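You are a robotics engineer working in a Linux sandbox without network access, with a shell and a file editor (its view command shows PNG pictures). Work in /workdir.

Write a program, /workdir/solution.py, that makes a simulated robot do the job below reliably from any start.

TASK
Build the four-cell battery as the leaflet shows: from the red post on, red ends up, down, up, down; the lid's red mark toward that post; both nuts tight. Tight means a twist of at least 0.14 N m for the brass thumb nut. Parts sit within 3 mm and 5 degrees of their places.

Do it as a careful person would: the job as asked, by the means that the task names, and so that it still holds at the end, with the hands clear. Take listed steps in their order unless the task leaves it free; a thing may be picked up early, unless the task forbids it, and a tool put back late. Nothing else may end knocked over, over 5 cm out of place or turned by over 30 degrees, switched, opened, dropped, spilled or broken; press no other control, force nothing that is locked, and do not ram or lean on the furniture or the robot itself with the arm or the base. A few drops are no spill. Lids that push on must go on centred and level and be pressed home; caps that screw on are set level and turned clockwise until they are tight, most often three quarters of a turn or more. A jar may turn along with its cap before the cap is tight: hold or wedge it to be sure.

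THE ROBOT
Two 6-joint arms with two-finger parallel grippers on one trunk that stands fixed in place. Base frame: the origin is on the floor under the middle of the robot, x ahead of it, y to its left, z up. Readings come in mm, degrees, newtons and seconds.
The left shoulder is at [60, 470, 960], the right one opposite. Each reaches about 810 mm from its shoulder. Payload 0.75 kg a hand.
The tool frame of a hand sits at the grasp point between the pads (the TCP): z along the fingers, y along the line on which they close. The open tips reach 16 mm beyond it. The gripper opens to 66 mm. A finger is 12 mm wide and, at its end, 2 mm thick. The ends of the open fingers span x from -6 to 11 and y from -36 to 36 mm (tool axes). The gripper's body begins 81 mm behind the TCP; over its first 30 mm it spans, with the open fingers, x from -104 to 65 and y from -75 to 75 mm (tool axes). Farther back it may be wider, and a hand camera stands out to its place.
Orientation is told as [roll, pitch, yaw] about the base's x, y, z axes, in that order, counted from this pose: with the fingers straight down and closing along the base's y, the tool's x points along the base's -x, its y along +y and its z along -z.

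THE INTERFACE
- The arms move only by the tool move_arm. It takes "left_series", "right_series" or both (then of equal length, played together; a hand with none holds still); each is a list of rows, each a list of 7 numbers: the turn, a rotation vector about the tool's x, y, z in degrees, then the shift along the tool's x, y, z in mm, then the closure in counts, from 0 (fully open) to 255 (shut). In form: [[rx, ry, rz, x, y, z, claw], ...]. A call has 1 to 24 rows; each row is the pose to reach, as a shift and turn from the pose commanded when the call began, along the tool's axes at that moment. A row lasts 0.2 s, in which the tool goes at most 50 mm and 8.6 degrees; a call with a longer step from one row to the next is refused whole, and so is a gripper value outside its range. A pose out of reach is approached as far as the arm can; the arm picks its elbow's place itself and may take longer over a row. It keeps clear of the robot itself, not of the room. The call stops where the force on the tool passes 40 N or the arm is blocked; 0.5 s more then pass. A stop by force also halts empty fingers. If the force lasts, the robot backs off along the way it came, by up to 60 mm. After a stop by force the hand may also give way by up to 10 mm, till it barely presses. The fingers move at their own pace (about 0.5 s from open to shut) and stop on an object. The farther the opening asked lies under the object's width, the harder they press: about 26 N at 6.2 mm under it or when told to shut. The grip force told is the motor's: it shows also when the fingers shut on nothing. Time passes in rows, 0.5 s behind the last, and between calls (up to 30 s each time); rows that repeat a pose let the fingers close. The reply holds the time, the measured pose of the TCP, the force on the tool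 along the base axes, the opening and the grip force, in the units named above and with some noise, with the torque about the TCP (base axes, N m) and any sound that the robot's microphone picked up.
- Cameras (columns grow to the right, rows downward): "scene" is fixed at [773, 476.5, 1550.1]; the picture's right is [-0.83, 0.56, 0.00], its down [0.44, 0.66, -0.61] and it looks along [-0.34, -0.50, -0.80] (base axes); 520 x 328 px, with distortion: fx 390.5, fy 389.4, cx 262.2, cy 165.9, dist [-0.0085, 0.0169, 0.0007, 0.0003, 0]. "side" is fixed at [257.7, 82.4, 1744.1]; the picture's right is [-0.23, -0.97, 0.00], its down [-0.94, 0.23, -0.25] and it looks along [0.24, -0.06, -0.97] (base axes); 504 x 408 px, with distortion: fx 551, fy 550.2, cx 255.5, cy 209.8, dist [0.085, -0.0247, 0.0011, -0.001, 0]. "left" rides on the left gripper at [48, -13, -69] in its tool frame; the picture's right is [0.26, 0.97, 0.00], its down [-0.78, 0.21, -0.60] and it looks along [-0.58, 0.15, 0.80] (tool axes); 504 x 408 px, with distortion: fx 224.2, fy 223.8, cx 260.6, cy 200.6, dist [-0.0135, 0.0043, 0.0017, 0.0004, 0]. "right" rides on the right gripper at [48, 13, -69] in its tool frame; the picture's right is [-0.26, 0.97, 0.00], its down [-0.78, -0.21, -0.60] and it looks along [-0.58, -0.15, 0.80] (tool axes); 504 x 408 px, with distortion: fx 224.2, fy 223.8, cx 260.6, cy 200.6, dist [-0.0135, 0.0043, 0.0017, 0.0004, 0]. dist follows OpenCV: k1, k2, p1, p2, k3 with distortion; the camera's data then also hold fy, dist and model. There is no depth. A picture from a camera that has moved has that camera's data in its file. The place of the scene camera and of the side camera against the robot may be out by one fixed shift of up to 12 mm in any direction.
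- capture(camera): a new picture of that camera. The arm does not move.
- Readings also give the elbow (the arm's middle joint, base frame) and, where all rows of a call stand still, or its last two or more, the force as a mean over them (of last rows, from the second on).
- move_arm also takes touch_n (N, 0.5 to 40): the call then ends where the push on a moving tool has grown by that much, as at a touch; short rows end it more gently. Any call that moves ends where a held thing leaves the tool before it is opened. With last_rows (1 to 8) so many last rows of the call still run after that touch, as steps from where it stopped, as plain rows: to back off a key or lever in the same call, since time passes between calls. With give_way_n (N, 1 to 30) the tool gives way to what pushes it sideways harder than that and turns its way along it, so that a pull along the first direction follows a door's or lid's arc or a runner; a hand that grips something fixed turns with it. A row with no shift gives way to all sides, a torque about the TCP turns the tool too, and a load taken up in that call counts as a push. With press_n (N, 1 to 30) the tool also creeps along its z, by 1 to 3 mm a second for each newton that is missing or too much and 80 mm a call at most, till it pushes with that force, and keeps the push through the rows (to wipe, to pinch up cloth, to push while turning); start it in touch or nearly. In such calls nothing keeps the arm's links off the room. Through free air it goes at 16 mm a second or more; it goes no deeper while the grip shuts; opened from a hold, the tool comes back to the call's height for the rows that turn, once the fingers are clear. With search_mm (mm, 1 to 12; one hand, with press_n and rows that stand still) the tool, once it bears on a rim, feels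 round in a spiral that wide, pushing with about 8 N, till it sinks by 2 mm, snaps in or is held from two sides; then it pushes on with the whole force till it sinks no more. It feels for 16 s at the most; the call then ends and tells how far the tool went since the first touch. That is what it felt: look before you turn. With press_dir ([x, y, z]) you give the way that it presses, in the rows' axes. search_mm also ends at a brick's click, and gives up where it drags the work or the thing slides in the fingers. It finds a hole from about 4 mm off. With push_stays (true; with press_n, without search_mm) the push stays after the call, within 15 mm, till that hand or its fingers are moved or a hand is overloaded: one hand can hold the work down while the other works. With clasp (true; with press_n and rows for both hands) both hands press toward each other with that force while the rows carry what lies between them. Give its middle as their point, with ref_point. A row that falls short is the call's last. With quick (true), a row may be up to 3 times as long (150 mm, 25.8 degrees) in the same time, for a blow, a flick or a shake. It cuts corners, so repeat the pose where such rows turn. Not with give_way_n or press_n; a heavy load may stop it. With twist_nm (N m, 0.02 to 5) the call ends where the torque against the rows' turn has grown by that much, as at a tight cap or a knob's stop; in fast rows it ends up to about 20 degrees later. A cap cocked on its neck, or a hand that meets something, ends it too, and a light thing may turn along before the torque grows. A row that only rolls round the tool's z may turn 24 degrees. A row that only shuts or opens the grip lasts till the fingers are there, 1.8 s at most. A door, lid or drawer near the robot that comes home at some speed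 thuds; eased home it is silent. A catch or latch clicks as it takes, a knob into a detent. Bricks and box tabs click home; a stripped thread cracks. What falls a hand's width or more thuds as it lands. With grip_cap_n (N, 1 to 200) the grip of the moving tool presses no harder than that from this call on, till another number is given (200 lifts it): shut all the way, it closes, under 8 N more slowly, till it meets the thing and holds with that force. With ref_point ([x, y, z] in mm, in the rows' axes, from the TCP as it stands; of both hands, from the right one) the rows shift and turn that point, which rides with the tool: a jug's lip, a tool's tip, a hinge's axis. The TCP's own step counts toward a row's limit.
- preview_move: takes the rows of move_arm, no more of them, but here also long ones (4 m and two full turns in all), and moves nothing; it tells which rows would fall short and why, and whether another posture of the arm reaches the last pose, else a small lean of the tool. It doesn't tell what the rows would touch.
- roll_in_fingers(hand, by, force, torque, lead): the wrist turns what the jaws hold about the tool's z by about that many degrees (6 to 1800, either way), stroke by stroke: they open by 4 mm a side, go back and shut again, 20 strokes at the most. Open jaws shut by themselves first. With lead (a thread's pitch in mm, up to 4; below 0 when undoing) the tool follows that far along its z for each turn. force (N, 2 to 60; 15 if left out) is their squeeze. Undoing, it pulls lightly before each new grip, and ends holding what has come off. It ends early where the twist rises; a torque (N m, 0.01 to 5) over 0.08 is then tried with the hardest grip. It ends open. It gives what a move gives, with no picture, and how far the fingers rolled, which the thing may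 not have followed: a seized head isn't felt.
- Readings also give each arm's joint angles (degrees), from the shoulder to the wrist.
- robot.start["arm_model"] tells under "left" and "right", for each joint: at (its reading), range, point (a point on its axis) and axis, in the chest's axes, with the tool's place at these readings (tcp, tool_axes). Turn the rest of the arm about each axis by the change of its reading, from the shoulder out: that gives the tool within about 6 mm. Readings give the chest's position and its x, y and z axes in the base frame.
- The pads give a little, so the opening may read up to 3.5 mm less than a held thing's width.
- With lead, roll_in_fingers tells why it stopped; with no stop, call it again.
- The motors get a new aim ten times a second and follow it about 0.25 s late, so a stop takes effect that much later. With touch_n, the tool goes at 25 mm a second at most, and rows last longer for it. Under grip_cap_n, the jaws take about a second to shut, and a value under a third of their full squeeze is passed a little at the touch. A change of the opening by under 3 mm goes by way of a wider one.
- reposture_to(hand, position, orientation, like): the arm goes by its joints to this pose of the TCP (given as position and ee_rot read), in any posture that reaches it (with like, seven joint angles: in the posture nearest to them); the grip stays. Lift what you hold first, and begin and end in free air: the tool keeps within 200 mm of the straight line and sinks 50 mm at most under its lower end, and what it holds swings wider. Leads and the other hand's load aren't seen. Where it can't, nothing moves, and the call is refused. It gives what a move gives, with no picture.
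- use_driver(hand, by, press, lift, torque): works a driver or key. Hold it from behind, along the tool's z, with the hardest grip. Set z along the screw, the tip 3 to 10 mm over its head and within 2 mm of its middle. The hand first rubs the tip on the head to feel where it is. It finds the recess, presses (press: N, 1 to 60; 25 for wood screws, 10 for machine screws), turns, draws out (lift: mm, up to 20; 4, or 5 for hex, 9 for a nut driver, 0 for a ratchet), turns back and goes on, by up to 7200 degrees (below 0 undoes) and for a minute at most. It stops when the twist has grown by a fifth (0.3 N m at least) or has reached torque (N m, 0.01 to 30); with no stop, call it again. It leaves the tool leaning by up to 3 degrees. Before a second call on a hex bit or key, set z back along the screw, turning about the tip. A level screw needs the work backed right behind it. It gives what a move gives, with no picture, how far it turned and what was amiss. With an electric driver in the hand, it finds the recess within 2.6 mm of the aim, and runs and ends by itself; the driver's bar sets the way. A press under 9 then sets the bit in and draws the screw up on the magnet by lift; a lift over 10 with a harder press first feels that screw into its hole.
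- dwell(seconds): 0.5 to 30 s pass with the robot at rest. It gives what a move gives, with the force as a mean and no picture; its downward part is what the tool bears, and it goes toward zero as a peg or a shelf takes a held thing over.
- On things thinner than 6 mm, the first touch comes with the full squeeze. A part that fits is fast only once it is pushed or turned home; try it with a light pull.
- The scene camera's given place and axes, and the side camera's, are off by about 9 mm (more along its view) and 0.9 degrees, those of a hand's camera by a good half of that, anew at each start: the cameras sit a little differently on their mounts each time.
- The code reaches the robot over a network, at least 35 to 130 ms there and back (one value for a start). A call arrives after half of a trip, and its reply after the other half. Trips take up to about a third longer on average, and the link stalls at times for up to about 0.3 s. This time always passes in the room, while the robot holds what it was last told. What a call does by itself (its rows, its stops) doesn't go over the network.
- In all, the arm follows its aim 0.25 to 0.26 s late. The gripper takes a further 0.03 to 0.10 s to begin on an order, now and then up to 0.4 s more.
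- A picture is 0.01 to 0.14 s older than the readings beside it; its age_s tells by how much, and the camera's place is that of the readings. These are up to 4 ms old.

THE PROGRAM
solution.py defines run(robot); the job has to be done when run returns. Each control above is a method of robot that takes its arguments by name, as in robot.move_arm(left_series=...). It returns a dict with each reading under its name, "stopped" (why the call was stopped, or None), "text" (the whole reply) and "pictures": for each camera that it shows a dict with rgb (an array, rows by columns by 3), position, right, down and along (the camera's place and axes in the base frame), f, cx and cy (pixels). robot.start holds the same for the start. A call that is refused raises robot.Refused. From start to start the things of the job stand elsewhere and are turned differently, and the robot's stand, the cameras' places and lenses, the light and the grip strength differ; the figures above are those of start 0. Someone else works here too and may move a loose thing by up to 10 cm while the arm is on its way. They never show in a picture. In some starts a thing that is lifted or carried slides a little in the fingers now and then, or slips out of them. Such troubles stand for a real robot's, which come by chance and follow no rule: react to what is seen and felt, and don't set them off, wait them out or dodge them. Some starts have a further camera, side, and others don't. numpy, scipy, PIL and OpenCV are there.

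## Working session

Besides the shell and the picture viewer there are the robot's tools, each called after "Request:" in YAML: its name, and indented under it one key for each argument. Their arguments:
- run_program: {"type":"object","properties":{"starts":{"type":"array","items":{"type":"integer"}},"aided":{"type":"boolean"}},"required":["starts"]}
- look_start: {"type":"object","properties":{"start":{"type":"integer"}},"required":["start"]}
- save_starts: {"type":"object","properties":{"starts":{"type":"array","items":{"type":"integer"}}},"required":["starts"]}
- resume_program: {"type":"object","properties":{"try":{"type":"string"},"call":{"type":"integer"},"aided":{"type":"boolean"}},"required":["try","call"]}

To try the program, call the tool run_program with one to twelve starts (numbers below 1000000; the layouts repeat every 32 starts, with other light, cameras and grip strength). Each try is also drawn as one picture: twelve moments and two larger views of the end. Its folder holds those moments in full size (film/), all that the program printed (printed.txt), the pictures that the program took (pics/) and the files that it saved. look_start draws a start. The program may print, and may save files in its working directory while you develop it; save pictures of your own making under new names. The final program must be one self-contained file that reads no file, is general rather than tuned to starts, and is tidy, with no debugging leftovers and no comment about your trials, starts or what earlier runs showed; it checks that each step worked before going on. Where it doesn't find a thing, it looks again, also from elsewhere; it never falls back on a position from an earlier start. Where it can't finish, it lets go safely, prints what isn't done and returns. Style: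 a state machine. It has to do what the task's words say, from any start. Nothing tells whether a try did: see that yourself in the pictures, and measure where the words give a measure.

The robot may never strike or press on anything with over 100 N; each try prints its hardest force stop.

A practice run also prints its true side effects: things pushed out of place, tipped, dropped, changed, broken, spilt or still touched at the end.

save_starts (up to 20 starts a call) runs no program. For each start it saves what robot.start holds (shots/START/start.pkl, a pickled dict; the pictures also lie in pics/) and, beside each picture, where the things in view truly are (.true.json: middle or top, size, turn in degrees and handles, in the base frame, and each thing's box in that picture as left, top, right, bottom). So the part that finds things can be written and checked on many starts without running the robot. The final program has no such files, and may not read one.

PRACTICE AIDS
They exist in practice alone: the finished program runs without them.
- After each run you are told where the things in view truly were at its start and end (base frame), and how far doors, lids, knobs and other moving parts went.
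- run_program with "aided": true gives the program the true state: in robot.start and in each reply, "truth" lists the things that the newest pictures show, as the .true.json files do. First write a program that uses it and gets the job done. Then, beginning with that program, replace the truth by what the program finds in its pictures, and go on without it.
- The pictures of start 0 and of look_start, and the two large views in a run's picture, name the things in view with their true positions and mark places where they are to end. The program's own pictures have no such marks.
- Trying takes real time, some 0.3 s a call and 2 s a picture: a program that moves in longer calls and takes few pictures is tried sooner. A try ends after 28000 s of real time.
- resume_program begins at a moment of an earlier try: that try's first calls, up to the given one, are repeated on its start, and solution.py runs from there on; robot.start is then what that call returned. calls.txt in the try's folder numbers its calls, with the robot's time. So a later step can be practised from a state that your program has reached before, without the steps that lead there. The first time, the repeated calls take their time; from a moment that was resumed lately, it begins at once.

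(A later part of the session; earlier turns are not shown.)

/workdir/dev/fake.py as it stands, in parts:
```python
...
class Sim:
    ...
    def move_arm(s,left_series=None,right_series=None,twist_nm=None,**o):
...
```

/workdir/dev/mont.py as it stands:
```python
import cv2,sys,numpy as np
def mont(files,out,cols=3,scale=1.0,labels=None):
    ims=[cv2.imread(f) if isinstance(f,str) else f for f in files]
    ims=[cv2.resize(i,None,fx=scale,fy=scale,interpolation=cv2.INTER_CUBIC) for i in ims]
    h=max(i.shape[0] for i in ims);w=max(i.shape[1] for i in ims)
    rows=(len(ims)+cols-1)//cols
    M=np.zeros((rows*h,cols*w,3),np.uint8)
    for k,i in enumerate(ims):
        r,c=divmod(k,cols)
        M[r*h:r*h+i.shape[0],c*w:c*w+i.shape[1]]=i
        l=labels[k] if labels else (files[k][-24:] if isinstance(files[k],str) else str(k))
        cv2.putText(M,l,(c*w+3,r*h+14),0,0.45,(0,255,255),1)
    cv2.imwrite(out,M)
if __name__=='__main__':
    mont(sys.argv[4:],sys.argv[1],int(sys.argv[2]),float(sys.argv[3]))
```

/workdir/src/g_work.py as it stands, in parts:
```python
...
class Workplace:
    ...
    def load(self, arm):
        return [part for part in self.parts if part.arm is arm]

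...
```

```bash
cd /workdir; for r in 021 022 023 024 025; do echo "== $r"; head -c 2500 runs/${r}_start9/out.txt; done; cat dev/s6.py; cat dev/cp.py dev/mkcp.py dev/build.py dev/recorder.py
```

```text
== 021
120 left 40 -90 345.0
Traceback (most recent call last):
  File "solution.py", line 1336, in run
    try: main(R)
         ~~~~^^^
  File "solution.py", line 1425, in main
    approach(W,arm,part,grip,10);tr(W)
    ~~~~~~~~^^^^^^^^^^^^^^^^^^^^
  File "solution.py", line 1210, in approach
    work.travel(arm, backed(part.T @ grip))
    ~~~~~~~~~~~^^^^^^^^^^^^^^^^^^^^^^^^^^^^
  File "solution.py", line 1116, in travel
    way = self.router(arm).way(arm.q, np.clip(arm.joints(T), JOINT_LOW, JOINT_HIGH))
  File "solution.py", line 1023, in way
    raise Trouble(f"the {self.arm.side} arm has no free way")
<run_path>.Trouble: the left arm has no free way

== 022
120 left 40 -90 345.0
 f4:0.44/26 0.0mm0.0dTraceback (most recent call last):
  File "solution.py", line 1336, in run
    try: main(R)
         ~~~~^^^
  File "solution.py", line 1425, in main
    approach(W,arm,part,grip,10);tr(W)
    ~~~~~~~~^^^^^^^^^^^^^^^^^^^^
  File "solution.py", line 1214, in approach
    raise Trouble(f"the {part.kind.name} is not where it was seen")
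<run_path>.Trouble: the nut is not where it was seen

== 023
120 left 40 -90 345.0
 f4:0.44/27 0.6mm0.2d f10:0.64/43 0.1mm0.0d T [([534.0, 20.0, 854.0], 32.0, 0), ([534.0, -41.0, 807.0], -90.0, 0)]

S 0 op 20.9 21.3 at [-0.4 -0.8 -1.4 0.1 -0.0 -0.3] end [-0.3 -0.9 1.1 -0.2 0.2 0.5] F [-7.5, 4.5, 0.7] [-0.11, -0.03, 0.06] None  T [([533.0, 21.0, 854.0], -88.0, 1), ([534.0, -40.0, 807.0], -90.0, 1)]
 f19:0.63/44 0.3mm0.1d nut [-0.1 60.8 97.1]
S 1 op 20.5 21.1 at [0.1 -1.1 -0.7 0.1 0.3 -0.0] end [0.1 -0.8 2.1 -0.1 0.2 0.8] F [-7.7, 4.4, 2.5] [-0.08, 0.04, 0.04] None  T [([534.0, 21.0, 854.0], 151.0, 0), ([534.0, -40.0, 807.0], -90.0, 0)]
 f26:0.61/42 0.4mm0.1d nut [-0.3 60.8 96.8]
S 2 op 20.5 21.3 at [-1.4 -0.6 0.4 0.0 0.2 -0.1] end [0.2 0.3 -1.1 0.1 0.3 0.8] F [-9.2, 6.0, 1.7] [-0.15, 0.04, 0.07] None  T [([535.0, 21.0, 853.0], 38.0, 0), ([535.0, -40.0, 807.0], -90.0, 0)]
 f37:0.60/42 0.4mm0.1d nut [0.0 60.8 96.5]
S 3 op 20.1 21.4 at [0.3 -0.1 -0.9 0.1 0.0 0.1] end [-0.6 -0.4 -1.1 0.3 0.4 0.7] F [-8.6, 4.7, 0.0] [-0.13, 0.08, 0.06] None  T [([534.0, 21.0, 853.0], -67.0, 1), ([534.0, -40.0, 807.0], -90.0, 0)]
 f47:0.60/42 0.3mm0.1d nut [0.3 60.8 96.3]
S 4 op 20.5 20.6 at [-0.2 0.0 1.0 -0.0 0.3 0.2] end [0.4 -1.7 3.0 -0.2 0.3 0.6] F [-7.8, 2.8, 3.5] [-0.11, 0.04, 0.02] None  T [([534.0, 21.0, 853.0], -177.0, 0), ([534.0, -40.0, 807.0], -90.0, 0)]
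 f55:0.64/44 0.5mm0.1d nut [-0.1 60.9 95.9]
S 5 op 20.5 20.5 at [-1.2 -0.1 0.9 0.0 0.0 0.2] end [1.3 -1.1 6.1 -0.1 -0.1 0.7] F [-7.1, 4.4, 3.3] [-0.09, -0.01, 0.07] None  T [([534.0, 21.0, 853.0], 115.0, 1), ([534.0, -40.0, 807.0], -90.0, 1)]
 f63:0.56/39 0.4mm0.1d nut [0.3 60.8 95.9]
S 6 op 20.5 21.2 at [0.1 0.1 -1.0 0.0 -0.1 -0.2] end [2.0 -1.6 4.9 -0.6 -0.1 0.6] F [-6.7, 2.6, 4.9] [-0.09, -0.07, 0.04] None  T [([534.0, 21.0, 853.0], 2.0, 1), ([535.0, -40.0, 807.0], -90.0, 1)]
 f70:0.58/38 0.3mm0.0d nut [0.5 60.8 95.7]
S 7 op 20.5 21.1 at [-1.0 0.1 -3.1 0.2 0.3 0.1] end [0.8 -1.3 3.0 -0.1 -0.3 0.6] F [-7.0, 3.0, 2.1] [-0.07, -0.09, 0.07] None  T [([534.0, 21.0, 852.0], -106.0, 0), ([534.0, -40.0, 807.0], -90.0, 0)]
 f81:0.58/40 0.5mm0.1d nut [0.2 60.9 95.4]
S 8 op 20.5 21.1 at [-0.2 0.2 -1.5 0.1 0.0 0.1] end [-0.3 -0.4 3.3 -0.2 0.2 0.4] F [-8.5, 3.7, 0.9] [-0.12, -0.07, 0.07] None  T [([533.0, 21.0, 852.0], 152.0, 1), ([534.0, -40.0, 807.0], -90.0, 1)]
 f89:0.60/41 0.3mm0.1d nut [-0.1 61.0 95.3]
S 9 op 20.5 21.2 at [-3.5 -1.0 1.9 0.2 0.2 -0.2] end [2.0 -1.1 5.2 -0.4 -0.4 0.3] F [-5.8, 3.1, 2.8] [-0.12, -0.15, 0.08] None  T [([534.0, 22.0, 852.0], 38.0, 0), ([534.0, -39.0, 807== 024
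100 left 45 -90 355.0
 f3:0.58/38 1.1mm0.1d f7:0.56/38 0.3mm0.0d T [([535.0, 22.0, 851.0], -23.0, 0), ([535.0, -39.0, 807.0], -90.0, 0)]

S 0 op 20.5 at [0.9 -0.1 0.1 0.0 0.0 -0.3] end [1.1 0.5 -0.1 -0.7 0.7 0.9] F [-7.1  4.3  2.7] M [-0.11 -0.11  0.15] axis 0.202 q [-31.6   53.84  52.32 -49.15  57.37  83.31] None  T [([535.0, 21.0, 851.0], -125.0, 0), ([535.0, -40.0, 807.0], -90.0, 0)]
 f17:0.18/12 0.0mm0.0d nut [-0.9 62.0 93.9]
S 1 op 20.9 at [-0.0 -1.1 0.8 -0.4 -0.0 0.0] end [0.7 -0.7 0.2 -0.9 0.5 0.7] F [-7.3  4.2  4. ] M [-0.02 -0.13  0.1 ] axis 0.143 q [-31.67  53.86  52.34 -49.4   57.27  83.68] None  T [([535.0, 21.0, 850.0], 133.0, 0), ([535.0, -40.0, 807.0], -90.0, 0)]
 f24:0.17/10 0.0mm0.0d nut [-0.9 62.0 93.9]
S 2 op 20.9 at [-0.8 -0.7 1.1 0.2 0.0 -0.3] end [0.3 0.1 0.7 -0.9 0.7 0.5] F [-7.1  4.2  2.3] M [-0.04 -0.12  0.13] axis 0.176 q [-31.56  53.95  52.08 -49.24  57.67  83.57] None  T [([535.0, 22.0, 850.0], 36.0, 1), ([535.0, -39.0, 807.0], -90.0, 1)]
 f32:0.37/24 0.8mm0.0d nut [-1.0 61.9 93.0]
S 3 op 20.5 at [-0.3 0.1 0.9 0.2 0.0 -0.0] end [1.7 0.1 0.4 -0.7 0.5 0.7] F [-6.5  2.9  1.4] M [-0.14 -0.14  0.14] axis 0.185 q [-31.61  54.05  51.98 -49.09  57.44  83.45] None  T [([536.0, 22.0, 850.0], -60.0, 1), ([535.0, -39.0, 807.0], -90.0, 1)]
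 f39:0.38/26 0.8mm0.1d nut [-0.8 61.2 92.7]
S 4 op 20.5 at [-0.3 -0.5 -0.6 -0.2 -0.1 -0.1] end [0.5 0.6 -0.6 -0.7 0.8 0.9] F [-8.4  6.2  4.1] M [-0.12 -0.06  0.12] axis 0.181 q [-31.63  54.13  52.06 -49.15  57.23  83.31] None  T [([536.0, 22.0, 850.0], -163.0, 1), ([535.0, -39.0, 807.0], -90.0, 1)]
 f47:0.34/21 0.2mm0.0d nut [-0.8 61.4 92.6]
S 5 op 20.9 at [0.1 -0.1 -1.4 -0.1 -0.2 0.1] end [1.9 0.6 -1.4 -0.7 0.8 1.0] F [-8.5  5.6  2.9] M [-0.08 -0.03  0.13] axis 0.199 q [-31.57  54.27  52.05 -49.33  57.23  83.39] None  T [([536.0, 21.0, 850.0], 96.0, 1), ([536.0, -40.0, 807.0], -90.0, 1)]
 f56:0.30/19 0.6mm0.1d nut [-0.7 60.8 92.4]
S 6 op 20.9 at [1.3 -0.1 -0.1 0.0 -0.2 -0.4] end [-0.2 -0.3 -0.7 -0.6 1.0 1.1] F [-6.6  3.3  2.6] M [-0.04 -0.16  0.26] axis 0.298 q [-31.8   54.12  52.16 -49.16  57.11  82.85] None  T [([535.0, 21.0, 849.0], 13.0, 0), ([535.0, -40.0, 807.0], -90.0, 0)]
 f63:0.35/24 0.2mm0.0d nut [-0.7 61.0 92.3]
S 7 op 20.5 at [-0.2 -0.3 -1.9 -0.1 0.2 -0.1] end [-3.8 -1.7 -2.1 -0.1 0.3 53.1] F [-1.8  1.3  0.6] M [-0.22  0.01 -0.15] axis -0.147 q [-43.95  40.4   78.82   4.25  13.71  -6.27] the left arm was stopped: stopped in row 8 (left hand): the torque grew by the amount asked; the commanded == 025
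100 left 45 -90 355.0
S 0 25 op 31.9 end [4.0 5.1 -1.4 0.3 -0.2 0.5] F [-6.9  5.1  4.4] Mxy [-0.04 -0.17] Mz [0.2  0.22 0.18]  T [([542.0, 21.0, 850.0], 96.0, 4), ([538.0, -40.0, 808.0], -90.0, 4)]
S 0 25 op 31.9 end [-3.1 -3.2 -1.1 0.2 -0.1 -0.3] F [-4.9  0.4  4.9] Mxy [-0.08 -0.07] Mz [0.11 0.12 0.13]  T [([533.0, 21.0, 850.0], 96.0, 1), ([534.0, -40.0, 807.0], -90.0, 1)]
S 1 25 op 20.9 end [-0.1 0.7 -0.8 0.3 0.0 -0.1] F [-6.7  4.1  5.2] Mxy [-0.11 -0.09] Mz [0.18 0.17 0.1 ]  T [([535.0, 21.0, 849.0], 71.0, 0), ([535.0, -40.0, 807.0], -90.0, 0)]
S 1 25 op 20.1 end [0.2 0.3 -0.3 0.1 0.4 0.4] F [-7.9  4.3  5.4] Mxy [-0.11 -0.1 ] Mz [0.13 0.15 0.16]  T [([536.0, 21.0, 849.0], 47.0, 1), ([535.0, -40.0, 807.0], -90.0, 1)]
S 1 25 op 20.5 end [0.7 1.3 -0.7 0.2 0.2 0.3] F [-6.1  2.8  4.2] Mxy [-0.07 -0.11] Mz [0.22 0.17 0.18]  T [([536.0, 21.0, 849.0], 21.0, 0), ([536.0, -40.0, 807.0], -90.0, 0)]
S 1 25 op 20.9 end [0.1 1.0 -0.9 0.3 0.0 0.3] F [-7.3  3.6  4.4] Mxy [-0.06 -0.07] Mz [0.21 0.15 0.14]  T [([536.0, 21.0, 849.0], 10.0, 0), ([535.0, -40.0, 807.0], -90.0, 0)]
S 0 25 op 32.7 end [-0.5 1.4 -7.7 0.7 0.3 -0.3] F [-2.1  1.8  2.3] Mxy [0.07 0.01] Mz [-0.01  0.02 -0.02]  T [([535.0, 21.0, 849.0], 10.0, 0), ([535.0, -40.0, 807.0], -90.0, 0)]
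S 1 25 op 20.5 end [1.2 0.9 -0.7 0.2 0.6 0.8] F [-8.1  5.9  5.6] Mxy [-0.03 -0.03] Mz [0.2  0.18 0.19]  T [([536.0, 21.0, 849.0], -9.0, 1), ([535.0, -40.0, 807.0], -91.0, 1)]
S 1 25 op 20.9 end [-0.2 0.4 -0.2 0.3 0.5 0.4] F [-6.3  3.1  3.8] Mxy [-0.09 -0.12] Mz [0.28 0.23 0.21]  T [([535.0, 21.0, 849.0], -12.0, 0), ([535.0, -40.0, 807.0], -91.0, 0)]
S 1 60 op 20.9 end [1.1 1.2 -0.6 -0.0 0.9 0.9] F [-6.   3.3  5.5] Mxy [-0.04 -0.1 ] Mz [0.24 0.2  0.21]  T [([536.0, 21.0, 849.0], -46.0, 1), ([535.0, -40.0, 807.0], -91.0, 1)]
S 1 60 op 20.9 end [1.6 -0.3 -0.6 -0.2 0.9 0.8] F [-7.4  4.2  5.7] Mxy [-0.1  -0.06] Mz [0.28 0.18 0.15]  T [([537.0, 21.0, 849.0], -59.0, 1), ([536.0, -40.0, 807.0], -91.0, 1)]
S 1 25 op 20.9 end [0.8 0.3 -0.9 0.1 0.4 0.6] F [-7.4  5.   5.8] Mxy [-0.09 -0.07] Mz [0.19 0.19 0.17]  T [([536.0, 20.0, 849.0], -70.0, 0), ([535.0, -41.0, 807.0], -91.0, 0)]
S 0 25 op 31.9 end [-0.3 3.9 -6.2 0.9 0.4 0.1] F [-7.5  4.5  2. ] Mxy [-0.03 -0.05] Mz [0.17 0.12 0.17]  T [([535.0, 20.0, 849.0], -70.0, 0), ([535.0, -41.0, 807.0], -90.0, 0)]
dict_keys(['stopped', 'time', 'left_position', 'left_ee_rot', 'left_force', 'left_wrist_torque', 'left_opening', 'left_gripper_force', 'left_joint angles', 'left_elbow', 'right_positifrom lib import *
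L=pickle.load(open(f'/workdir/runs/{sys.argv[1]}/log.pkl','rb'));prev=None
for n in range(int(sys.argv[2]),min(len(L),int(sys.argv[3]))):
    name,kw,r=L[n]
    if name!='move_arm': continue
    h='left' if 'left_series' in kw else 'right';rows=np.array(kw[h+'_series'])
    t=r.get('truth') or []
    nuts=sorted([x for x in t if x['name']=='brass thumb nut' and x['centre'][2]>840],key=lambda x:-x['centre'][1])
    H=[x for x in t if x['name']=='cell holder']
    R=rpy(r[h+'_ee_rot']);M=np.array(r[h+'_wrist_torque'])
    if rows[-1,6]==255 and len(rows)>3:
        print(n,h[0],len(rows),'op',r[h+'_opening'],r[h+'_gripper_force'],'Mz %.2f M6 %.2f'%(M[2],M@R[:,2]),'F',r[h+'_force'],[x['yaw'] for x in nuts],nuts[0]['centre'],H[0]['yaw'] if H else '',H[0]['tilt'] if H else '',kw.get('twist_nm',''),'S' if r['stopped'] else '')
import sys,base64,glob
f=glob.glob(f'/workdir/runs/{sys.argv[1]}/cp_{sys.argv[2]}.pkl')[0]
import pickle;print('call',pickle.load(open(f,'rb'))['call'])
open('/workdir/dev/_cp.py','w').write(f"import base64\nCP=_pickle.loads(base64.b64decode({base64.b64encode(open(f,'rb').read())!r}))\n")
"""mkcp.py RUN 'scripts' : replay to the end (or call n) and make dev/_cp2.py"""
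from replay import *
import builtins,base64;pr=builtins.print
for f in ['recorder']+sys.argv[2].split(): exec(open(f'dev/{f}.py').read())
cp=checkpoint;checkpoint=lambda *a:None
i0=Workplace.__init__
def init(s,r):
    global WW;WW=s;i0(s,r)
Workplace.__init__=init
R=Replay(sys.argv[1]);print=lambda *a,**k:None
if len(sys.argv)>3: R.log=R.log[:int(sys.argv[3])+1]
try: main(R)
except (End,Trouble): pass
os.chdir('/tmp');cp(WW,'x');pr('calls',len(R.log)-1)
open('/workdir/dev/_cp2.py','w').write(f"import base64\nCP=_pickle.loads(base64.b64decode({base64.b64encode(open('cp_x.pkl','rb').read())!r}))\n")
import sys,glob
s=''.join(open(f).read() for f in sorted(glob.glob('/workdir/src/*.py'))).rstrip()+'\n'
if len(sys.argv)>1:
    s+='\n\n'+open('/workdir/dev/recorder.py').read()+''.join(open(f).read() for f in sys.argv[1:])
open('/workdir/solution.py','w').write(s)
import pickle as _pickle, time as _time
np.set_printoptions(precision=2,suppress=True,linewidth=170)
class Recorder:
    def __init__(s,robot):
        s.robot=robot;s.start=robot.start;s.Refused=robot.Refused;s.log=[('start',{},s.strip(robot.start))]
    def strip(s,r):
        r=dict(r);r.pop('text',None)
        if r.get('pictures'): r['pictures']={k:{a:b for a,b in p.items() if a!='rgb'} for k,p in r['pictures'].items()}
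        return r
    def __getattr__(s,name):
        if name=='n': raise AttributeError(name)
        def call(**kw):
            r=getattr(s.robot,name)(**kw);s.log.append((name,kw,s.strip(r)));return r
        return call
    def save(s): _pickle.dump(s.log,open('log.pkl','wb'))
def truth_parts(start):
    T=start['truth'];H=np.array([t for t in T if t['name']=='cell holder'][0]['centre']);H[2]=758.8
    P=[]
    for t in T:
        c=np.array(t['centre'])-H
        if t['name']=='teal cell': P.append(Part(CELL,pose(c,about(0,90))))
        if t['name']=='white spacer': P.append(Part(SPACER,pose(c,about(2,t['yaw']+90)@about(1,-t['tilt']))))
        if t['name']=='grey contact lid': P.append(Part(LID,pose((c[0],c[1],0),about(2,t['yaw']+90))))
        if t['name']=='brass thumb nut': P.append(Part(NUT,pose(c+2*Z)))
    return H,P
def lean(T): return f'{angle(-T[:3,2],Z):.0f}@{heading(-T[:3,2]):.0f}'
def run(robot):
    import traceback
    import sys
    R=Recorder(robot);t=_time.process_time();out=sys.stdout;sys.stdout=open('out.txt','w',buffering=1)
    try: main(R)
    except Exception: print(traceback.format_exc()[-900:]);print(traceback.format_exc()[-200:],file=out)
    finally:
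        sys.stdout=out;R.save();T=open('out.txt').read();print('calls',len(R.log)-1,'cpu',round(_time.process_time()-t),'troubles',T.count('!!'),T[-110:].split('#')[-1])
```

```bash
cd /workdir; grep -o "#screw_down c[0-9]* t[0-9]*  stroke [a-z]* 1[678][05] [0-9] .\{0,200\}" runs/03[45]*/out.txt | cut -c1-260 | head -12; cd dev; export OMP_NUM_THREADS=1; python3 s6.py 035_start34 735 775; sed -n 745,756p ../runs/035_start34/calls.txt
```

```text
runs/034_start3/out.txt:#screw_down c549 t1471  stroke right 180 0 R554:0.76 f0.48/1.1mm0d R556:0.66 f0.44/0.2mm0d 180 180 179 180 180 180 180 R603:0.97 f0.72/0.5mm0d sit [0.6 -1.1 1.8 0.1 -0.2 -0.0] R606:0.76 f0.55/1.1mm0d R609:0.71 f0.51/0.3mm0d 180 179 180 
runs/035_start34/out.txt:#screw_down c662 t1683  stroke right 180 0 R667:0.79 f0.60/1.4mm0d R669:0.77 f0.59/0.2mm0d 180 180 180 180 180 180 180 R716:0.74 f0.77/0.6mm2d sit [-0.6 -1.1 2.5 -1.4 -0.8 0.0] R719:0.70 f0.63/0.9mm0d R721:0.67 f0.61/0.2mm0d 180 180 18
runs/035_start34/out.txt:#screw_down c1027 t2466  stroke right 180 0 R1030:0.87 f0.62/0.8mm0d R1032:0.77 f0.66/0.2mm0d 2S 34 4S 34 4S R1059:0.81 f0.61/1.1mm0d sit [-0.1 -1.2 2.1 0.3 0.2 -0.0] R1061:0.91 f0.63/0.4mm0d R1064:0.79 f0.66/0.2mm0d 3S 34 6S 35 5S R10
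runs/035_start34/out.txt:#screw_down c1197 t2775  stroke right 180 0 R1200:0.94 f0.66/0.7mm0d R1203:0.80 f0.61/0.2mm0d 5S 35 8S 35 8S R1232:0.87 f0.66/1.6mm1d sit [-0.4 -1.1 2.9 0.4 0.5 -0.0] R1234:0.94 f0.64/0.2mm0d R1236:0.85 f0.66/0.2mm0d 6S 35 10S 35 9S R1
runs/035_start34/out.txt:#screw_down c1290 t2947  stroke right 180 0 R1293:0.88 f0.64/1.3mm0d R1295:0.86 f0.64/0.3mm0d 7S 34 10S 35 9S R1324:0.89 f0.65/1.4mm0d sit [-0.2 -0.2 2.0 0.2 0.3 -0.0] R1326:0.90 f0.67/0.3mm0d R1328:0.82 f0.62/0.3mm0d 8S 34 10S 34 10S 
runs/035_start34/out.txt:#screw_down c1458 t3263  stroke right 180 0 R1461:0.88 f0.67/0.8mm0d R1463:0.78 f0.64/0.2mm0d 11S 34 13S 34 14S R1489:0.77 f0.63/1.1mm0d sit [-0.5 -0.9 2.6 0.3 0.4 -0.0] R1491:0.86 f0.64/0.4mm0d R1494:0.79 f0.63/0.1mm0d 12S 34 15S 34 1
runs/035_start34/out.txt:#screw_down c1613 t3556  stroke right 180 0 R1616:0.93 f0.68/0.7mm0d R1619:0.80 f0.63/0.2mm0d 13S 33 16S 34 16S R1645:0.89 f0.59/1.2mm0d sit [-0.1 -0.5 2.7 0.1 0.2 -0.0] R1647:0.84 f0.63/0.4mm0d R1650:0.79 f0.65/0.4mm0d 15S 34 17S 34 1
runs/035_start34/out.txt:#screw_down c1784 t3883  stroke right 180 0 R1787:0.86 f0.63/0.7mm0d R1790:0.84 f0.62/0.2mm0d 18S 34 19S 34 21S R1816:0.71 f0.46/0.8mm0d sit [-0.4 -0.2 1.1 0.3 0.2 -0.0] 
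runs/035_start49/out.txt:#screw_down c596 t1505  stroke right 180 0 R601:0.86 f0.42/0.6mm0d R603:0.82 fNO 
runs/035_start49/out.txt:#screw_down c609 t1545  stroke right 180 0 R612:0.92 f0.51/0.7mm0d R614:0.81 fNO 
runs/035_start49/out.txt:#screw_down c621 t1580  stroke right 180 0 R624:0.88 fNO 
runs/035_start49/out.txt:#screw_down c630 t1610  stroke right 180 0 R633:0.88 f0.45/0.6mm0d R636:0.74 f0.41/0.1mm0d 179 179 179 180 179 180 180 R682:0.92 f0.66/0.6mm1d sit [0.3 -0.2 1.7 -0.6 -0.5 0.0] R685:0.88 f0.48/0.4mm0d R689:0.69 f0.44/0.1mm0d 180 180 180
737 r 24 op 20.9 25.3 Mz 0.02 M6 -0.03 F [3.2, 2.6, -2.1] [112.0, -89.0] [485.0, -30.0, 849.0] -90.0 0 0.12 
744 r 24 op 20.5 25.4 Mz 0.03 M6 -0.04 F [4.9, 4.6, -2.9] [111.0, 92.0] [485.0, -30.0, 849.0] -91.0 0 0.12 
751 r 24 op 20.1 24.7 Mz 0.04 M6 -0.03 F [9.1, 6.9, -0.4] [112.0, -79.0] [484.0, -30.0, 849.0] -90.0 0 0.12 
758 r 24 op 20.1 25.9 Mz -0.12 M6 0.12 F [0.6, 0.8, 2.2] [112.0, -129.0] [486.0, -30.0, 849.0] -90.0 1 0.12 S
763 r 12 op 20.5 26.8 Mz 0.19 M6 -0.20 F [-6.9, -4.9, 0.8] [111.0, -150.0] [485.0, -30.0, 849.0] -91.0 0  
767 r 13 op 20.1 24.1 Mz 0.01 M6 -0.00 F [1.0, 1.5, 1.4] [111.0, -150.0] [485.0, -29.0, 849.0] -90.0 0 0.17 S
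772 r 12 op 20.5 25.2 Mz 0.24 M6 -0.23 F [-2.1, -1.7, 4.6] [111.0, -151.0] [486.0, -29.0, 849.0] -90.0 0  
745 1908.9 s move_arm
746 1910.1 s move_arm
747 1915.4 s move_arm
748 1918.6 s move_arm
749 1920.0 s move_arm
750 1921.5 s move_arm
751 1926.9 s move_arm
752 1928.1 s move_arm
753 1929.2 s move_arm
754 1934.6 s move_arm
755 1937.8 s move_arm
756 1939.1 s move_arm
```

```bash
cd /workdir/dev; export OMP_NUM_THREADS=1; python3 - <<'E'
from lib import *
L=pickle.load(open('/workdir/runs/035_start34/log.pkl','rb'))
for n in range(744,759):
    name,kw,r=L[n];rows=np.array(kw['right_series']);print(n,len(rows),rows[-1].round(1),{k:v for k,v in kw.items() if 'series' not in k},r['right_opening'],r['right_joint angles'],r['right_ee_rot'])
E
cat > /workdir/solution.py <<'E'
import numpy as np
def run(robot):
    P=[3.6,0,11]
    def show(tag,r):
        n=[t for t in r.get('truth') or [] if t['name']=='brass thumb nut' and t['centre'][2]>840]
        n=min(n,key=lambda t:t['centre'][1]) if n else {}
        print(tag,n.get('yaw'),r['right_wrist_torque'][2],r['right_joint angles'][-1],r['right_opening'],r['right_gripper_force'],'S' if r['stopped'] else '',end=' | ')
    def mv(rows,**k): return robot.move_arm(right_series=rows,ref_point=P,**k)
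    def row(a,c=255,z=0): return [0,0,a,0,0,z,c]
    for s in range(3):
        print('\nstroke',s)
        for k in range(29):
            show('',mv([row(3),row(6),row(6),row(6)]))
        mv([row(0,110)]*3)
        mv([row(-174*(k+1)/24,110) for k in range(24)])
        show('open',mv([row(0,110)]*2))
        show('shut',mv([row(0)]*2,grip_cap_n=27 if s<1 else 200))
    for tq in (0.14,0.2,0.3):
        r=robot.roll_in_fingers(hand='right',by=90,force=26,torque=tq,lead=0.8)
        print('\nroll',tq,r['text'][:500]);show('',r)
E
```

```text
744 24 [ -0.3  -0.8 166.4   7.9  -1.6  -6.3 255. ] {'twist_nm': 0.12} 20.5 [35.2, 40.6, 0.0, 65.5, 3.7, 73.9, 77.2] [0.8, 3.5, -43.0]
745 3 [ -0.    0.   13.9   0.1  -0.8   0.  255. ] {'twist_nm': 0.12} 20.5 [35.2, 40.6, 0.0, 65.6, 3.8, 73.9, 90.6] [-0.2, 3.6, -56.5]
746 2 [  0.   0.  -0.   0.  -0.   0. 112.] {} 36.9 [35.2, 40.5, 0.0, 65.6, 3.8, 73.9, 90.7] [-0.2, 3.6, -56.6]
747 24 [   0.1   -0.5 -139.3    8.6    2.8  -14.5  112. ] {} 36.9 [35.6, 40.1, 0.0, 63.6, 3.5, 76.3, -46.8] [2.3, -2.6, 81.4]
748 13 [ -0.8   0.2 -41.3   2.3   2.8  20.9 112. ] {} 36.9 [35.9, 40.3, 0.0, 65.8, 3.7, 73.8, -88.4] [-0.1, -3.6, 123.3]
749 4 [  0.    0.1   0.6   3.   -0.5   0.7 112. ] {} 36.9 [35.8, 40.4, 0.0, 65.8, 3.6, 73.8, -88.3] [0.1, -3.5, 123.1]
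750 2 [ -0.   0.  -0.   0.  -0.   0. 255.] {'grip_cap_n': 27.0} 20.5 [35.8, 40.4, 0.0, 65.8, 3.6, 73.7, -88.2] [0.1, -3.5, 122.9]
751 24 [ -0.2  -0.6 166.1   6.1  -0.9  -5.7 255. ] {'twist_nm': 0.12} 20.1 [35.2, 40.5, 0.0, 65.8, 3.7, 73.6, 76.7] [0.9, 3.4, -42.6]
752 3 [ -0.    0.   13.8   0.1  -0.8   0.  255. ] {'twist_nm': 0.12} 20.1 [35.1, 40.4, 0.0, 65.9, 3.7, 73.6, 90.6] [0.0, 3.5, -56.6]
753 2 [  0.  -0.   0.   0.  -0.  -0. 112.] {} 37.2 [35.1, 40.4, 0.0, 65.9, 3.7, 73.6, 90.8] [0.0, 3.5, -56.8]
754 24 [   0.1   -0.5 -139.2    8.5    2.8  -14.6  112. ] {} 37.2 [35.5, 39.9, 0.0, 64.1, 3.6, 75.7, -46.8] [2.2, -2.7, 81.4]
755 13 [ -0.8   0.2 -41.3   2.3   2.8  21.1 112. ] {} 37.2 [35.9, 40.3, 0.0, 65.7, 3.6, 73.7, -88.4] [-0.1, -3.5, 123.2]
756 4 [ -0.1   0.1   0.2   3.    0.1   1.1 112. ] {} 37.2 [35.9, 40.5, 0.0, 66.0, 3.4, 73.5, -88.4] [0.1, -3.3, 123.2]
757 2 [  0.   0.   0.  -0.   0.   0. 255.] {'grip_cap_n': 27.0} 20.1 [35.8, 40.5, 0.0, 66.0, 3.5, 73.5, -88.5] [0.1, -3.4, 123.3]
758 24 [ -0.4  -0.9 166.4   5.7  -1.6  -5.8 255. ] {'twist_nm': 0.12} 20.1 [35.7, 41.4, 0.0, 64.5, 3.6, 74.3, -50.1] [2.3, -2.6, 84.7]
```

Request:
resume_program:
  try: "035_start34"
  call: 750
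  aided: true

```text
start 34: the program ran to its end; ended at 2073 s after 102 calls; force stops 0; side effects: lp base tipped; picture: runs/036_start34/film.png
truly, at the start (base frame, mm): teal cell middle [440.0, 150.0, 769.0], turned 0.0 degrees; teal cell middle [440.0, 45.0, 769.0], turned 0.0 degrees; teal cell middle [500.0, 150.0, 769.0], turned 0.0 degrees; teal cell middle [500.0, 45.0, 769.0], turned 0.0 degrees; white spacer middle [415.0, -275.0, 763.0], turned -70.0 degrees; grey contact lid middle [510.0, -275.0, 774.0], turned -90.0 degrees; brass thumb nut middle [372.0, -101.0, 757.0], turned 156.0 degrees; brass thumb nut middle [411.0, -130.0, 766.0], turned 165.0 degrees; roll stick middle [495.0, 302.0, 816.0], turned to -0.0 degrees (shut -25.0, open 25.0); cell holder middle [485.0, -90.0, 807.0], turned -90.0 degrees; cream pack board middle [475.0, -90.0, 758.0], turned -90.0 degrees; transmitter power button middle [495.0, 350.0, 792.0], slid to -0.0 (shut 0.0, open 2.0); radio transmitter middle [518.0, 350.0, 771.0], turned -90.0 degrees; cell leaflet middle [674.0, 16.0, 883.0], turned -95.0 degrees; arming switch middle [550.0, 418.0, 806.0], turned to -25.0 degrees (shut -25.0, open 25.0)
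truly, at the end (base frame, mm): teal cell middle [518.0, -128.0, 777.0], turned 81.0 degrees; teal cell middle [522.0, -54.0, 777.0], turned 96.0 degrees; teal cell middle [520.0, -103.0, 777.0], turned 60.0 degrees; teal cell middle [521.0, -79.0, 777.0], turned -92.0 degrees; white spacer middle [544.0, -92.0, 775.0], turned -93.0 degrees; grey contact lid middle [563.0, -93.0, 774.0], turned -93.0 degrees; brass thumb nut middle [567.0, -154.0, 774.0], turned -80.0 degrees; brass thumb nut middle [573.0, -32.0, 773.0], turned 86.0 degrees; cell holder middle [528.0, -91.0, 777.0], turned -93.0 degrees; cream pack board middle [475.0, -90.0, 758.0], turned -90.0 degrees; roll stick middle [495.0, 302.0, 816.0], turned to -0.0 degrees (shut -25.0, open 25.0); cell leaflet middle [679.0, 17.0, 883.0], turned -93.0 degrees; transmitter power button middle [495.0, 350.0, 792.0], slid to -0.0 (shut 0.0, open 2.0); radio transmitter middle [518.0, 350.0, 771.0], turned -90.0 degrees; arming switch middle [550.0, 418.0, 806.0], turned to -25.0 degrees (shut -25.0, open 25.0); motor bell middle [786.0, -280.0, 925.0], turned to 0.0 degrees (shut 0.0, open 360.0)
truly, parts that move: roll stick turns from -25 (shut) to 25 (open) degrees: -0 at the start, -0 to -0 on the way, -0 at the end; transmitter power button slides from 0 (shut) to 2 (open) mm: -0 at the start, -0 to -0 on the way, -0 at the end; arming switch turns from -25 (shut) to 25 (open) degrees: -25 at the start, -25 to -25 on the way, -25 at the end; tare button slides from 0 (shut) to 2 (open) mm: -0 at the start, -0 to -0 on the way, -0 at the end; motor bell turns from 0 (shut) to 360 (open) degrees: 0 at the start, 0 to 0 on the way, 0 at the end; top parts cabinet drawer slides from 0 (shut) to 315 (open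) mm: 0 at the start, 0 to 0 on the way, 0 at the end; scale power button slides from 0 (shut) to 2 (open) mm: -0 at the start, -0 to -0 on the way, -0 at the end; pliers handle turns from 0 (shut) to 35 (open) degrees: 0 at the start, 0 to 0 on the way, 0 at the end
32.7  |  -155.0 0.08 -64.7 20.1 33.3  |  -156.0 0.21 -59.9 19.8 33.2  |  -157.0 0.37 -54.7 20.1 33.1  |  -160.0 0.32 -48.5 20.1 32.4  |  -161.0 0.29 -42.3 20.5 33.3  |  -161.0 0.18 -35.4 20.5 32.7  |  -161.0 0.13 -29.5 19.8 32.6  |  -161.0 0.19 -24.1 19.8 33.0  |  -161.0 0.2 -17.7 19.4 32.9  |  -164.0 -0.02 -12.4 19.0 31.9  |  -164.0 0.02 -4.7 17.5 33.0  |  -164.0 0.04 0.5 16.7 32.8  |  -164.0 0.03 7.0 0.0 25.7 S |  -164.0 -0.02 12.5 0.0 24.9  |  -163.0 -0.03 18.6 0.0 25.1  |  -163.0 0.02 24.1 0.0 24.8  |  -163.0 -0.01 30.3 0.0 25.8  |  -163.0 0.0 36.3 0.0 25.5  |  -163.0 -0.01 42.7 0.0 24.9  |  -163.0 0.04 48.3 0.0 25.3  |  -163.0 0.01 54.1 0.0 25.2  |  -164.0 0.0 60.4 0.0 25.5  |  -163.0 0.06 65.9 0.0 25.4  |  -163.0 0.02 72.3 0.0 25.1  |  -163.0 0.04 78.3 0.0 25.3  |  -164.0 0.02 83.8 0.0 25.1  | open None 0.0 -88.8 38.0 0.1  | shut None 0.02 -88.8 0.0 25.8  | 
roll 0.14 time: 2069.2
left_position: [329.5, 302.6, 1011.0]
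left_ee_rot: [-0.4, -0.3, -29.9]
left_force: [-0.7, 0.4, -0.3]
left_mean force: [-0.13, -0.06, 0.0]
left_wrist_torque: [0.0, 0.03, -0.01]
left_opening: 66.1
left_gripper_force: 0.1
left_joint angles: [31.6, -7.3, 0.0, 107.7, 0.4, 79.3, 1.6]
left_elbow: [77.9, 458.9, 1264.9]
right_position: [483.2, -156.7, 864.2]
right_ee_rot: [0.3, -3.3, 123.0]
right_force: [5.6, 3.6, 0.1]
right_mean force: [5.67, 3.72, -0.43]
right_wrist_torque: [-0.09, 0.13, 0
 None 0.01 -88.8 0.0 25.6 S | 
roll 0.2 time: 2071.3
left_position: [329.5, 302.6, 1011.0]
left_ee_rot: [-0.4, -0.3, -29.9]
left_force: [0.3, 0.0, 0.6]
left_mean force: [0.12, 0.06, 0.03]
left_wrist_torque: [-0.01, 0.02, 0.02]
left_opening: 66.1
left_gripper_force: 0.1
left_joint angles: [31.6, -7.3, 0.0, 107.7, 0.4, 79.3, 1.6]
left_elbow: [77.9, 458.9, 1264.9]
right_position: [483.1, -156.7, 864.3]
right_ee_rot: [0.3, -3.3, 123.1]
right_force: [4.4, 4.1, -0.4]
right_mean force: [5.07, 3.66, -0.56]
right_wrist_torque: [-0.09, 0.08, 0.
 None 0.0 -88.8 0.0 26.2 S | 
roll 0.3 time: 2073.3
left_position: [329.5, 302.6, 1011.0]
left_ee_rot: [-0.4, -0.3, -29.9]
left_force: [0.6, 1.2, -0.1]
left_mean force: [-0.18, -0.19, 0.04]
left_wrist_torque: [-0.02, -0.01, -0.01]
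left_opening: 66.1
left_gripper_force: 0.0
left_joint angles: [31.6, -7.3, 0.0, 107.7, 0.4, 79.3, 1.6]
left_elbow: [77.9, 458.9, 1264.9]
right_position: [483.0, -156.7, 864.5]
right_ee_rot: [0.3, -3.3, 123.1]
right_force: [4.9, 2.6, -0.6]
right_mean force: [4.68, 3.15, -0.61]
right_wrist_torque: [-0.07, 0.0
 None -0.01 -88.8 0.0 25.9 S |
```

```bash
cd /workdir; ls; ls src dev runs | head -150; wc -l src/*.py; head -c 9000 runs/036_start34/printed.txt
```

```text
dev
pics
runs
shots
solution.py
src
start0
dev:
G.pkl
_cp.py
_cp2.py
_cp3.py
b1.py
base0.py
build.py
c1.py
c2.py
c3.py
c4.py
c5.py
c6.py
c7.py
cam.py
cp.py
d1.py
d2.py
d3.py
d4.py
d5.py
d6.py
d7.py
d8.py
d9.py
dump.py
ed.py
fake.py
fr.py
fr2.py
j1.py
j2.py
j3.py
k1.py
k2.py
k3.py
kin.py
l1.py
layouts.py
lib.py
list.py
list2.py
mkcp.py
mont.py
mounts.pkl
n0.py
n1.py
n2.py
n3.py
n4.py
n5.py
n6.py
n7.py
p1.py
p2.py
p3.py
p4.py
p5.py
poses.pkl
recorder.py
replay.py
rp.py
s1.py
s2.py
s3.py
s4.py
s5.py
s6.py
s7.py
s8.py
s9.py
see.py
t1.py
t10.py
t11.py
t12.py
t13.py
t14.py
t15.py
t16.py
t17.py
t18.py
t19.py
t2.py
t20.py
t21.py
t22.py
t23.py
t24.py
t25.py
t3.py
t4.py
t5.py
t6.py
t7.py
t8.py
t9.py
tr1.py
tr2.py
trunk.pkl
views.py
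w1.py
w2.py
w3.py
w4.py
x0.py
x1.py
x2.py
x2b.py
x3.py
y0.py
y1.py
y2.py
y3.py
z0.py

runs:
003_start1
004_start4
004_start7
005_start7
006_start1
006_start24
007_start7
008_start1
009_start1
010_start1
010_start7
011_start19
012_start1
013_start1
014_start1
015_start1
016_start1
017_start1
018_start6
018_start9
019_start1
019_start6
019_start9
020_start9
021_start9
022_start9
023_start9
024_start9
025_start9
026_start9
027_start1
027_start19
    93 src/a_geom.py
   160 src/b_solids.py
   233 src/c_view.py
   111 src/d_parts.py
   279 src/e_arm.py
   275 src/f_plan.py
   163 src/f_spot.py
   276 src/g_work.py
   228 src/i_hands.py
   303 src/j_job.py
  2121 total

stroke 0
 73.0 0.08 -82.5 20.5 26.1  |  68.0 0.05 -76.8 20.5 26.0  |  62.0 0.06 -70.7 20.5 25.6  |  56.0 0.04 -64.6 20.5 25.8  |  51.0 0.05 -58.8 20.5 25.9  |  45.0 0.05 -52.6 20.5 26.0  |  39.0 0.05 -46.7 20.5 26.2  |  33.0 0.04 -41.0 20.5 25.3  |  27.0 0.06 -34.8 20.5 25.3  |  22.0 0.05 -29.0 20.5 26.2  |  20.0 0.03 -22.7 20.1 25.2  |  14.0 0.05 -17.2 20.1 24.7  |  8.0 0.09 -10.9 20.1 24.3  |  2.0 0.03 -5.0 20.1 24.3  |  -3.0 0.04 1.0 20.1 24.5  |  -10.0 0.06 7.1 20.1 24.9  |  -15.0 0.04 13.0 20.1 24.9  |  -21.0 0.04 18.9 20.1 24.2  |  -27.0 0.04 24.9 20.1 25.0  |  -33.0 0.05 30.6 20.1 24.8  |  -39.0 0.0 36.9 20.1 24.5  |  -45.0 0.01 42.7 20.1 24.7  |  -51.0 0.06 48.6 20.1 24.4  |  -56.0 0.09 54.5 20.1 24.4  |  -63.0 0.03 60.7 20.1 24.6  |  -68.0 0.08 66.7 20.1 24.3  |  -74.0 0.06 72.5 20.1 24.7  |  -80.0 0.02 78.9 20.1 24.7  |  -86.0 0.03 84.7 20.1 24.3  | open -86.0 -0.01 -87.9 37.2 0.1  | shut -87.0 -0.02 -88.4 20.1 25.5  | 
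stroke 1
 -92.0 0.06 -82.8 20.1 25.3  |  -99.0 0.11 -76.9 20.1 25.4  |  -104.0 0.09 -70.9 20.1 25.3  |  -110.0 0.09 -65.1 20.1 25.4  |  -116.0 0.13 -59.1 20.1 24.8  |  -122.0 0.14 -53.4 20.1 24.8  |  -128.0 0.19 -47.5 20.1 26.1  |  -134.0 0.19 -41.7 20.1 25.2  |  -140.0 0.2 -35.9 20.1 25.3  |  -145.0 0.26 -30.1 20.1 25.8  |  -150.0 0.26 -24.2 20.5 25.7  |  -150.0 0.25 -18.2 20.9 26.3  |  -151.0 0.2 -11.7 20.9 27.8  |  -151.0 0.05 -5.4 20.9 27.0  |  -151.0 0.03 1.0 20.5 25.2  |  -151.0 0.11 6.3 20.1 25.1  |  -151.0 0.26 11.3 20.1 25.3  |  -152.0 0.22 17.7 20.5 26.5  |  -152.0 0.19 23.8 20.9 27.6  |  -153.0 0.11 30.3 20.9 26.8  |  -153.0 0.03 36.9 20.5 26.3  |  -153.0 0.12 42.3 20.1 25.1  |  -153.0 0.25 47.3 20.1 25.7  |  -154.0 0.26 53.2 20.5 26.5  |  -154.0 0.23 59.3 20.9 27.2  |  -154.0 0.14 65.8 20.9 27.0  |  -154.0 0.09 72.4 20.5 27.0  |  -154.0 0.09 78.7 20.1 25.0  |  -155.0 0.23 83.5 20.1 24.9  | open -155.0 0.04 -88.2 37.2 0.1  | shut -154.0 0.02 -88.3 20.5 32.9  | 
stroke 2
 -155.0 0.27 -84.1 20.5 32.7  |  -155.0 0.18 -77.5 20.9 33.6  |  -155.0 0.11 -70.9 20.5 32.7  |  -155.0 0.08 -64.7 20.1 33.3  |  -156.0 0.21 -59.9 19.8 33.2  |  -157.0 0.37 -54.7 20.1 33.1  |  -160.0 0.32 -48.5 20.1 32.4  |  -161.0 0.29 -42.3 20.5 33.3  |  -161.0 0.18 -35.4 20.5 32.7  |  -161.0 0.13 -29.5 19.8 32.6  |  -161.0 0.19 -24.1 19.8 33.0  |  -161.0 0.2 -17.7 19.4 32.9  |  -164.0 -0.02 -12.4 19.0 31.9  |  -164.0 0.02 -4.7 17.5 33.0  |  -164.0 0.04 0.5 16.7 32.8  |  -164.0 0.03 7.0 0.0 25.7 S |  -164.0 -0.02 12.5 0.0 24.9  |  -163.0 -0.03 18.6 0.0 25.1  |  -163.0 0.02 24.1 0.0 24.8  |  -163.0 -0.01 30.3 0.0 25.8  |  -163.0 0.0 36.3 0.0 25.5  |  -163.0 -0.01 42.7 0.0 24.9  |  -163.0 0.04 48.3 0.0 25.3  |  -163.0 0.01 54.1 0.0 25.2  |  -164.0 0.0 60.4 0.0 25.5  |  -163.0 0.06 65.9 0.0 25.4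  |  -163.0 0.02 72.3 0.0 25.1  |  -163.0 0.04 78.3 0.0 25.3  |  -164.0 0.02 83.8 0.0 25.1  | open None 0.0 -88.8 38.0 0.1  | shut None 0.02 -88.8 0.0 25.8  | 
roll 0.14 time: 2069.2
left_position: [329.5, 302.6, 1011.0]
left_ee_rot: [-0.4, -0.3, -29.9]
left_force: [-0.7, 0.4, -0.3]
left_mean force: [-0.13, -0.06, 0.0]
left_wrist_torque: [0.0, 0.03, -0.01]
left_opening: 66.1
left_gripper_force: 0.1
left_joint angles: [31.6, -7.3, 0.0, 107.7, 0.4, 79.3, 1.6]
left_elbow: [77.9, 458.9, 1264.9]
right_position: [483.2, -156.7, 864.2]
right_ee_rot: [0.3, -3.3, 123.0]
right_force: [5.6, 3.6, 0.1]
right_mean force: [5.67, 3.72, -0.43]
right_wrist_torque: [-0.09, 0.13, 0
 None 0.01 -88.8 0.0 25.6 S | 
roll 0.2 time: 2071.3
left_position: [329.5, 302.6, 1011.0]
left_ee_rot: [-0.4, -0.3, -29.9]
left_force: [0.3, 0.0, 0.6]
left_mean force: [0.12, 0.06, 0.03]
left_wrist_torque: [-0.01, 0.02, 0.02]
left_opening: 66.1
left_gripper_force: 0.1
left_joint angles: [31.6, -7.3, 0.0, 107.7, 0.4, 79.3, 1.6]
left_elbow: [77.9, 458.9, 1264.9]
right_position: [483.1, -156.7, 864.3]
right_ee_rot: [0.3, -3.3, 123.1]
right_force: [4.4, 4.1, -0.4]
right_mean force: [5.07, 3.66, -0.56]
right_wrist_torque: [-0.09, 0.08, 0.
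 None 0.0 -88.8 0.0 26.2 S | 
roll 0.3 time: 2073.3
left_position: [329.5, 302.6, 1011.0]
left_ee_rot: [-0.4, -0.3, -29.9]
left_force: [0.6, 1.2, -0.1]
left_mean force: [-0.18, -0.19, 0.04]
left_wrist_torque: [-0.02, -0.01, -0.01]
left_opening: 66.1
left_gripper_force: 0.0
left_joint angles: [31.6, -7.3, 0.0, 107.7, 0.4, 79.3, 1.6]
left_elbow: [77.9, 458.9, 1264.9]
right_position: [483.0, -156.7, 864.5]
right_ee_rot: [0.3, -3.3, 123.1]
right_force: [4.9, 2.6, -0.6]
right_mean force: [4.68, 3.15, -0.61]
right_wrist_torque: [-0.07, 0.0
 None -0.01 -88.8 0.0 25.9 S | 
```

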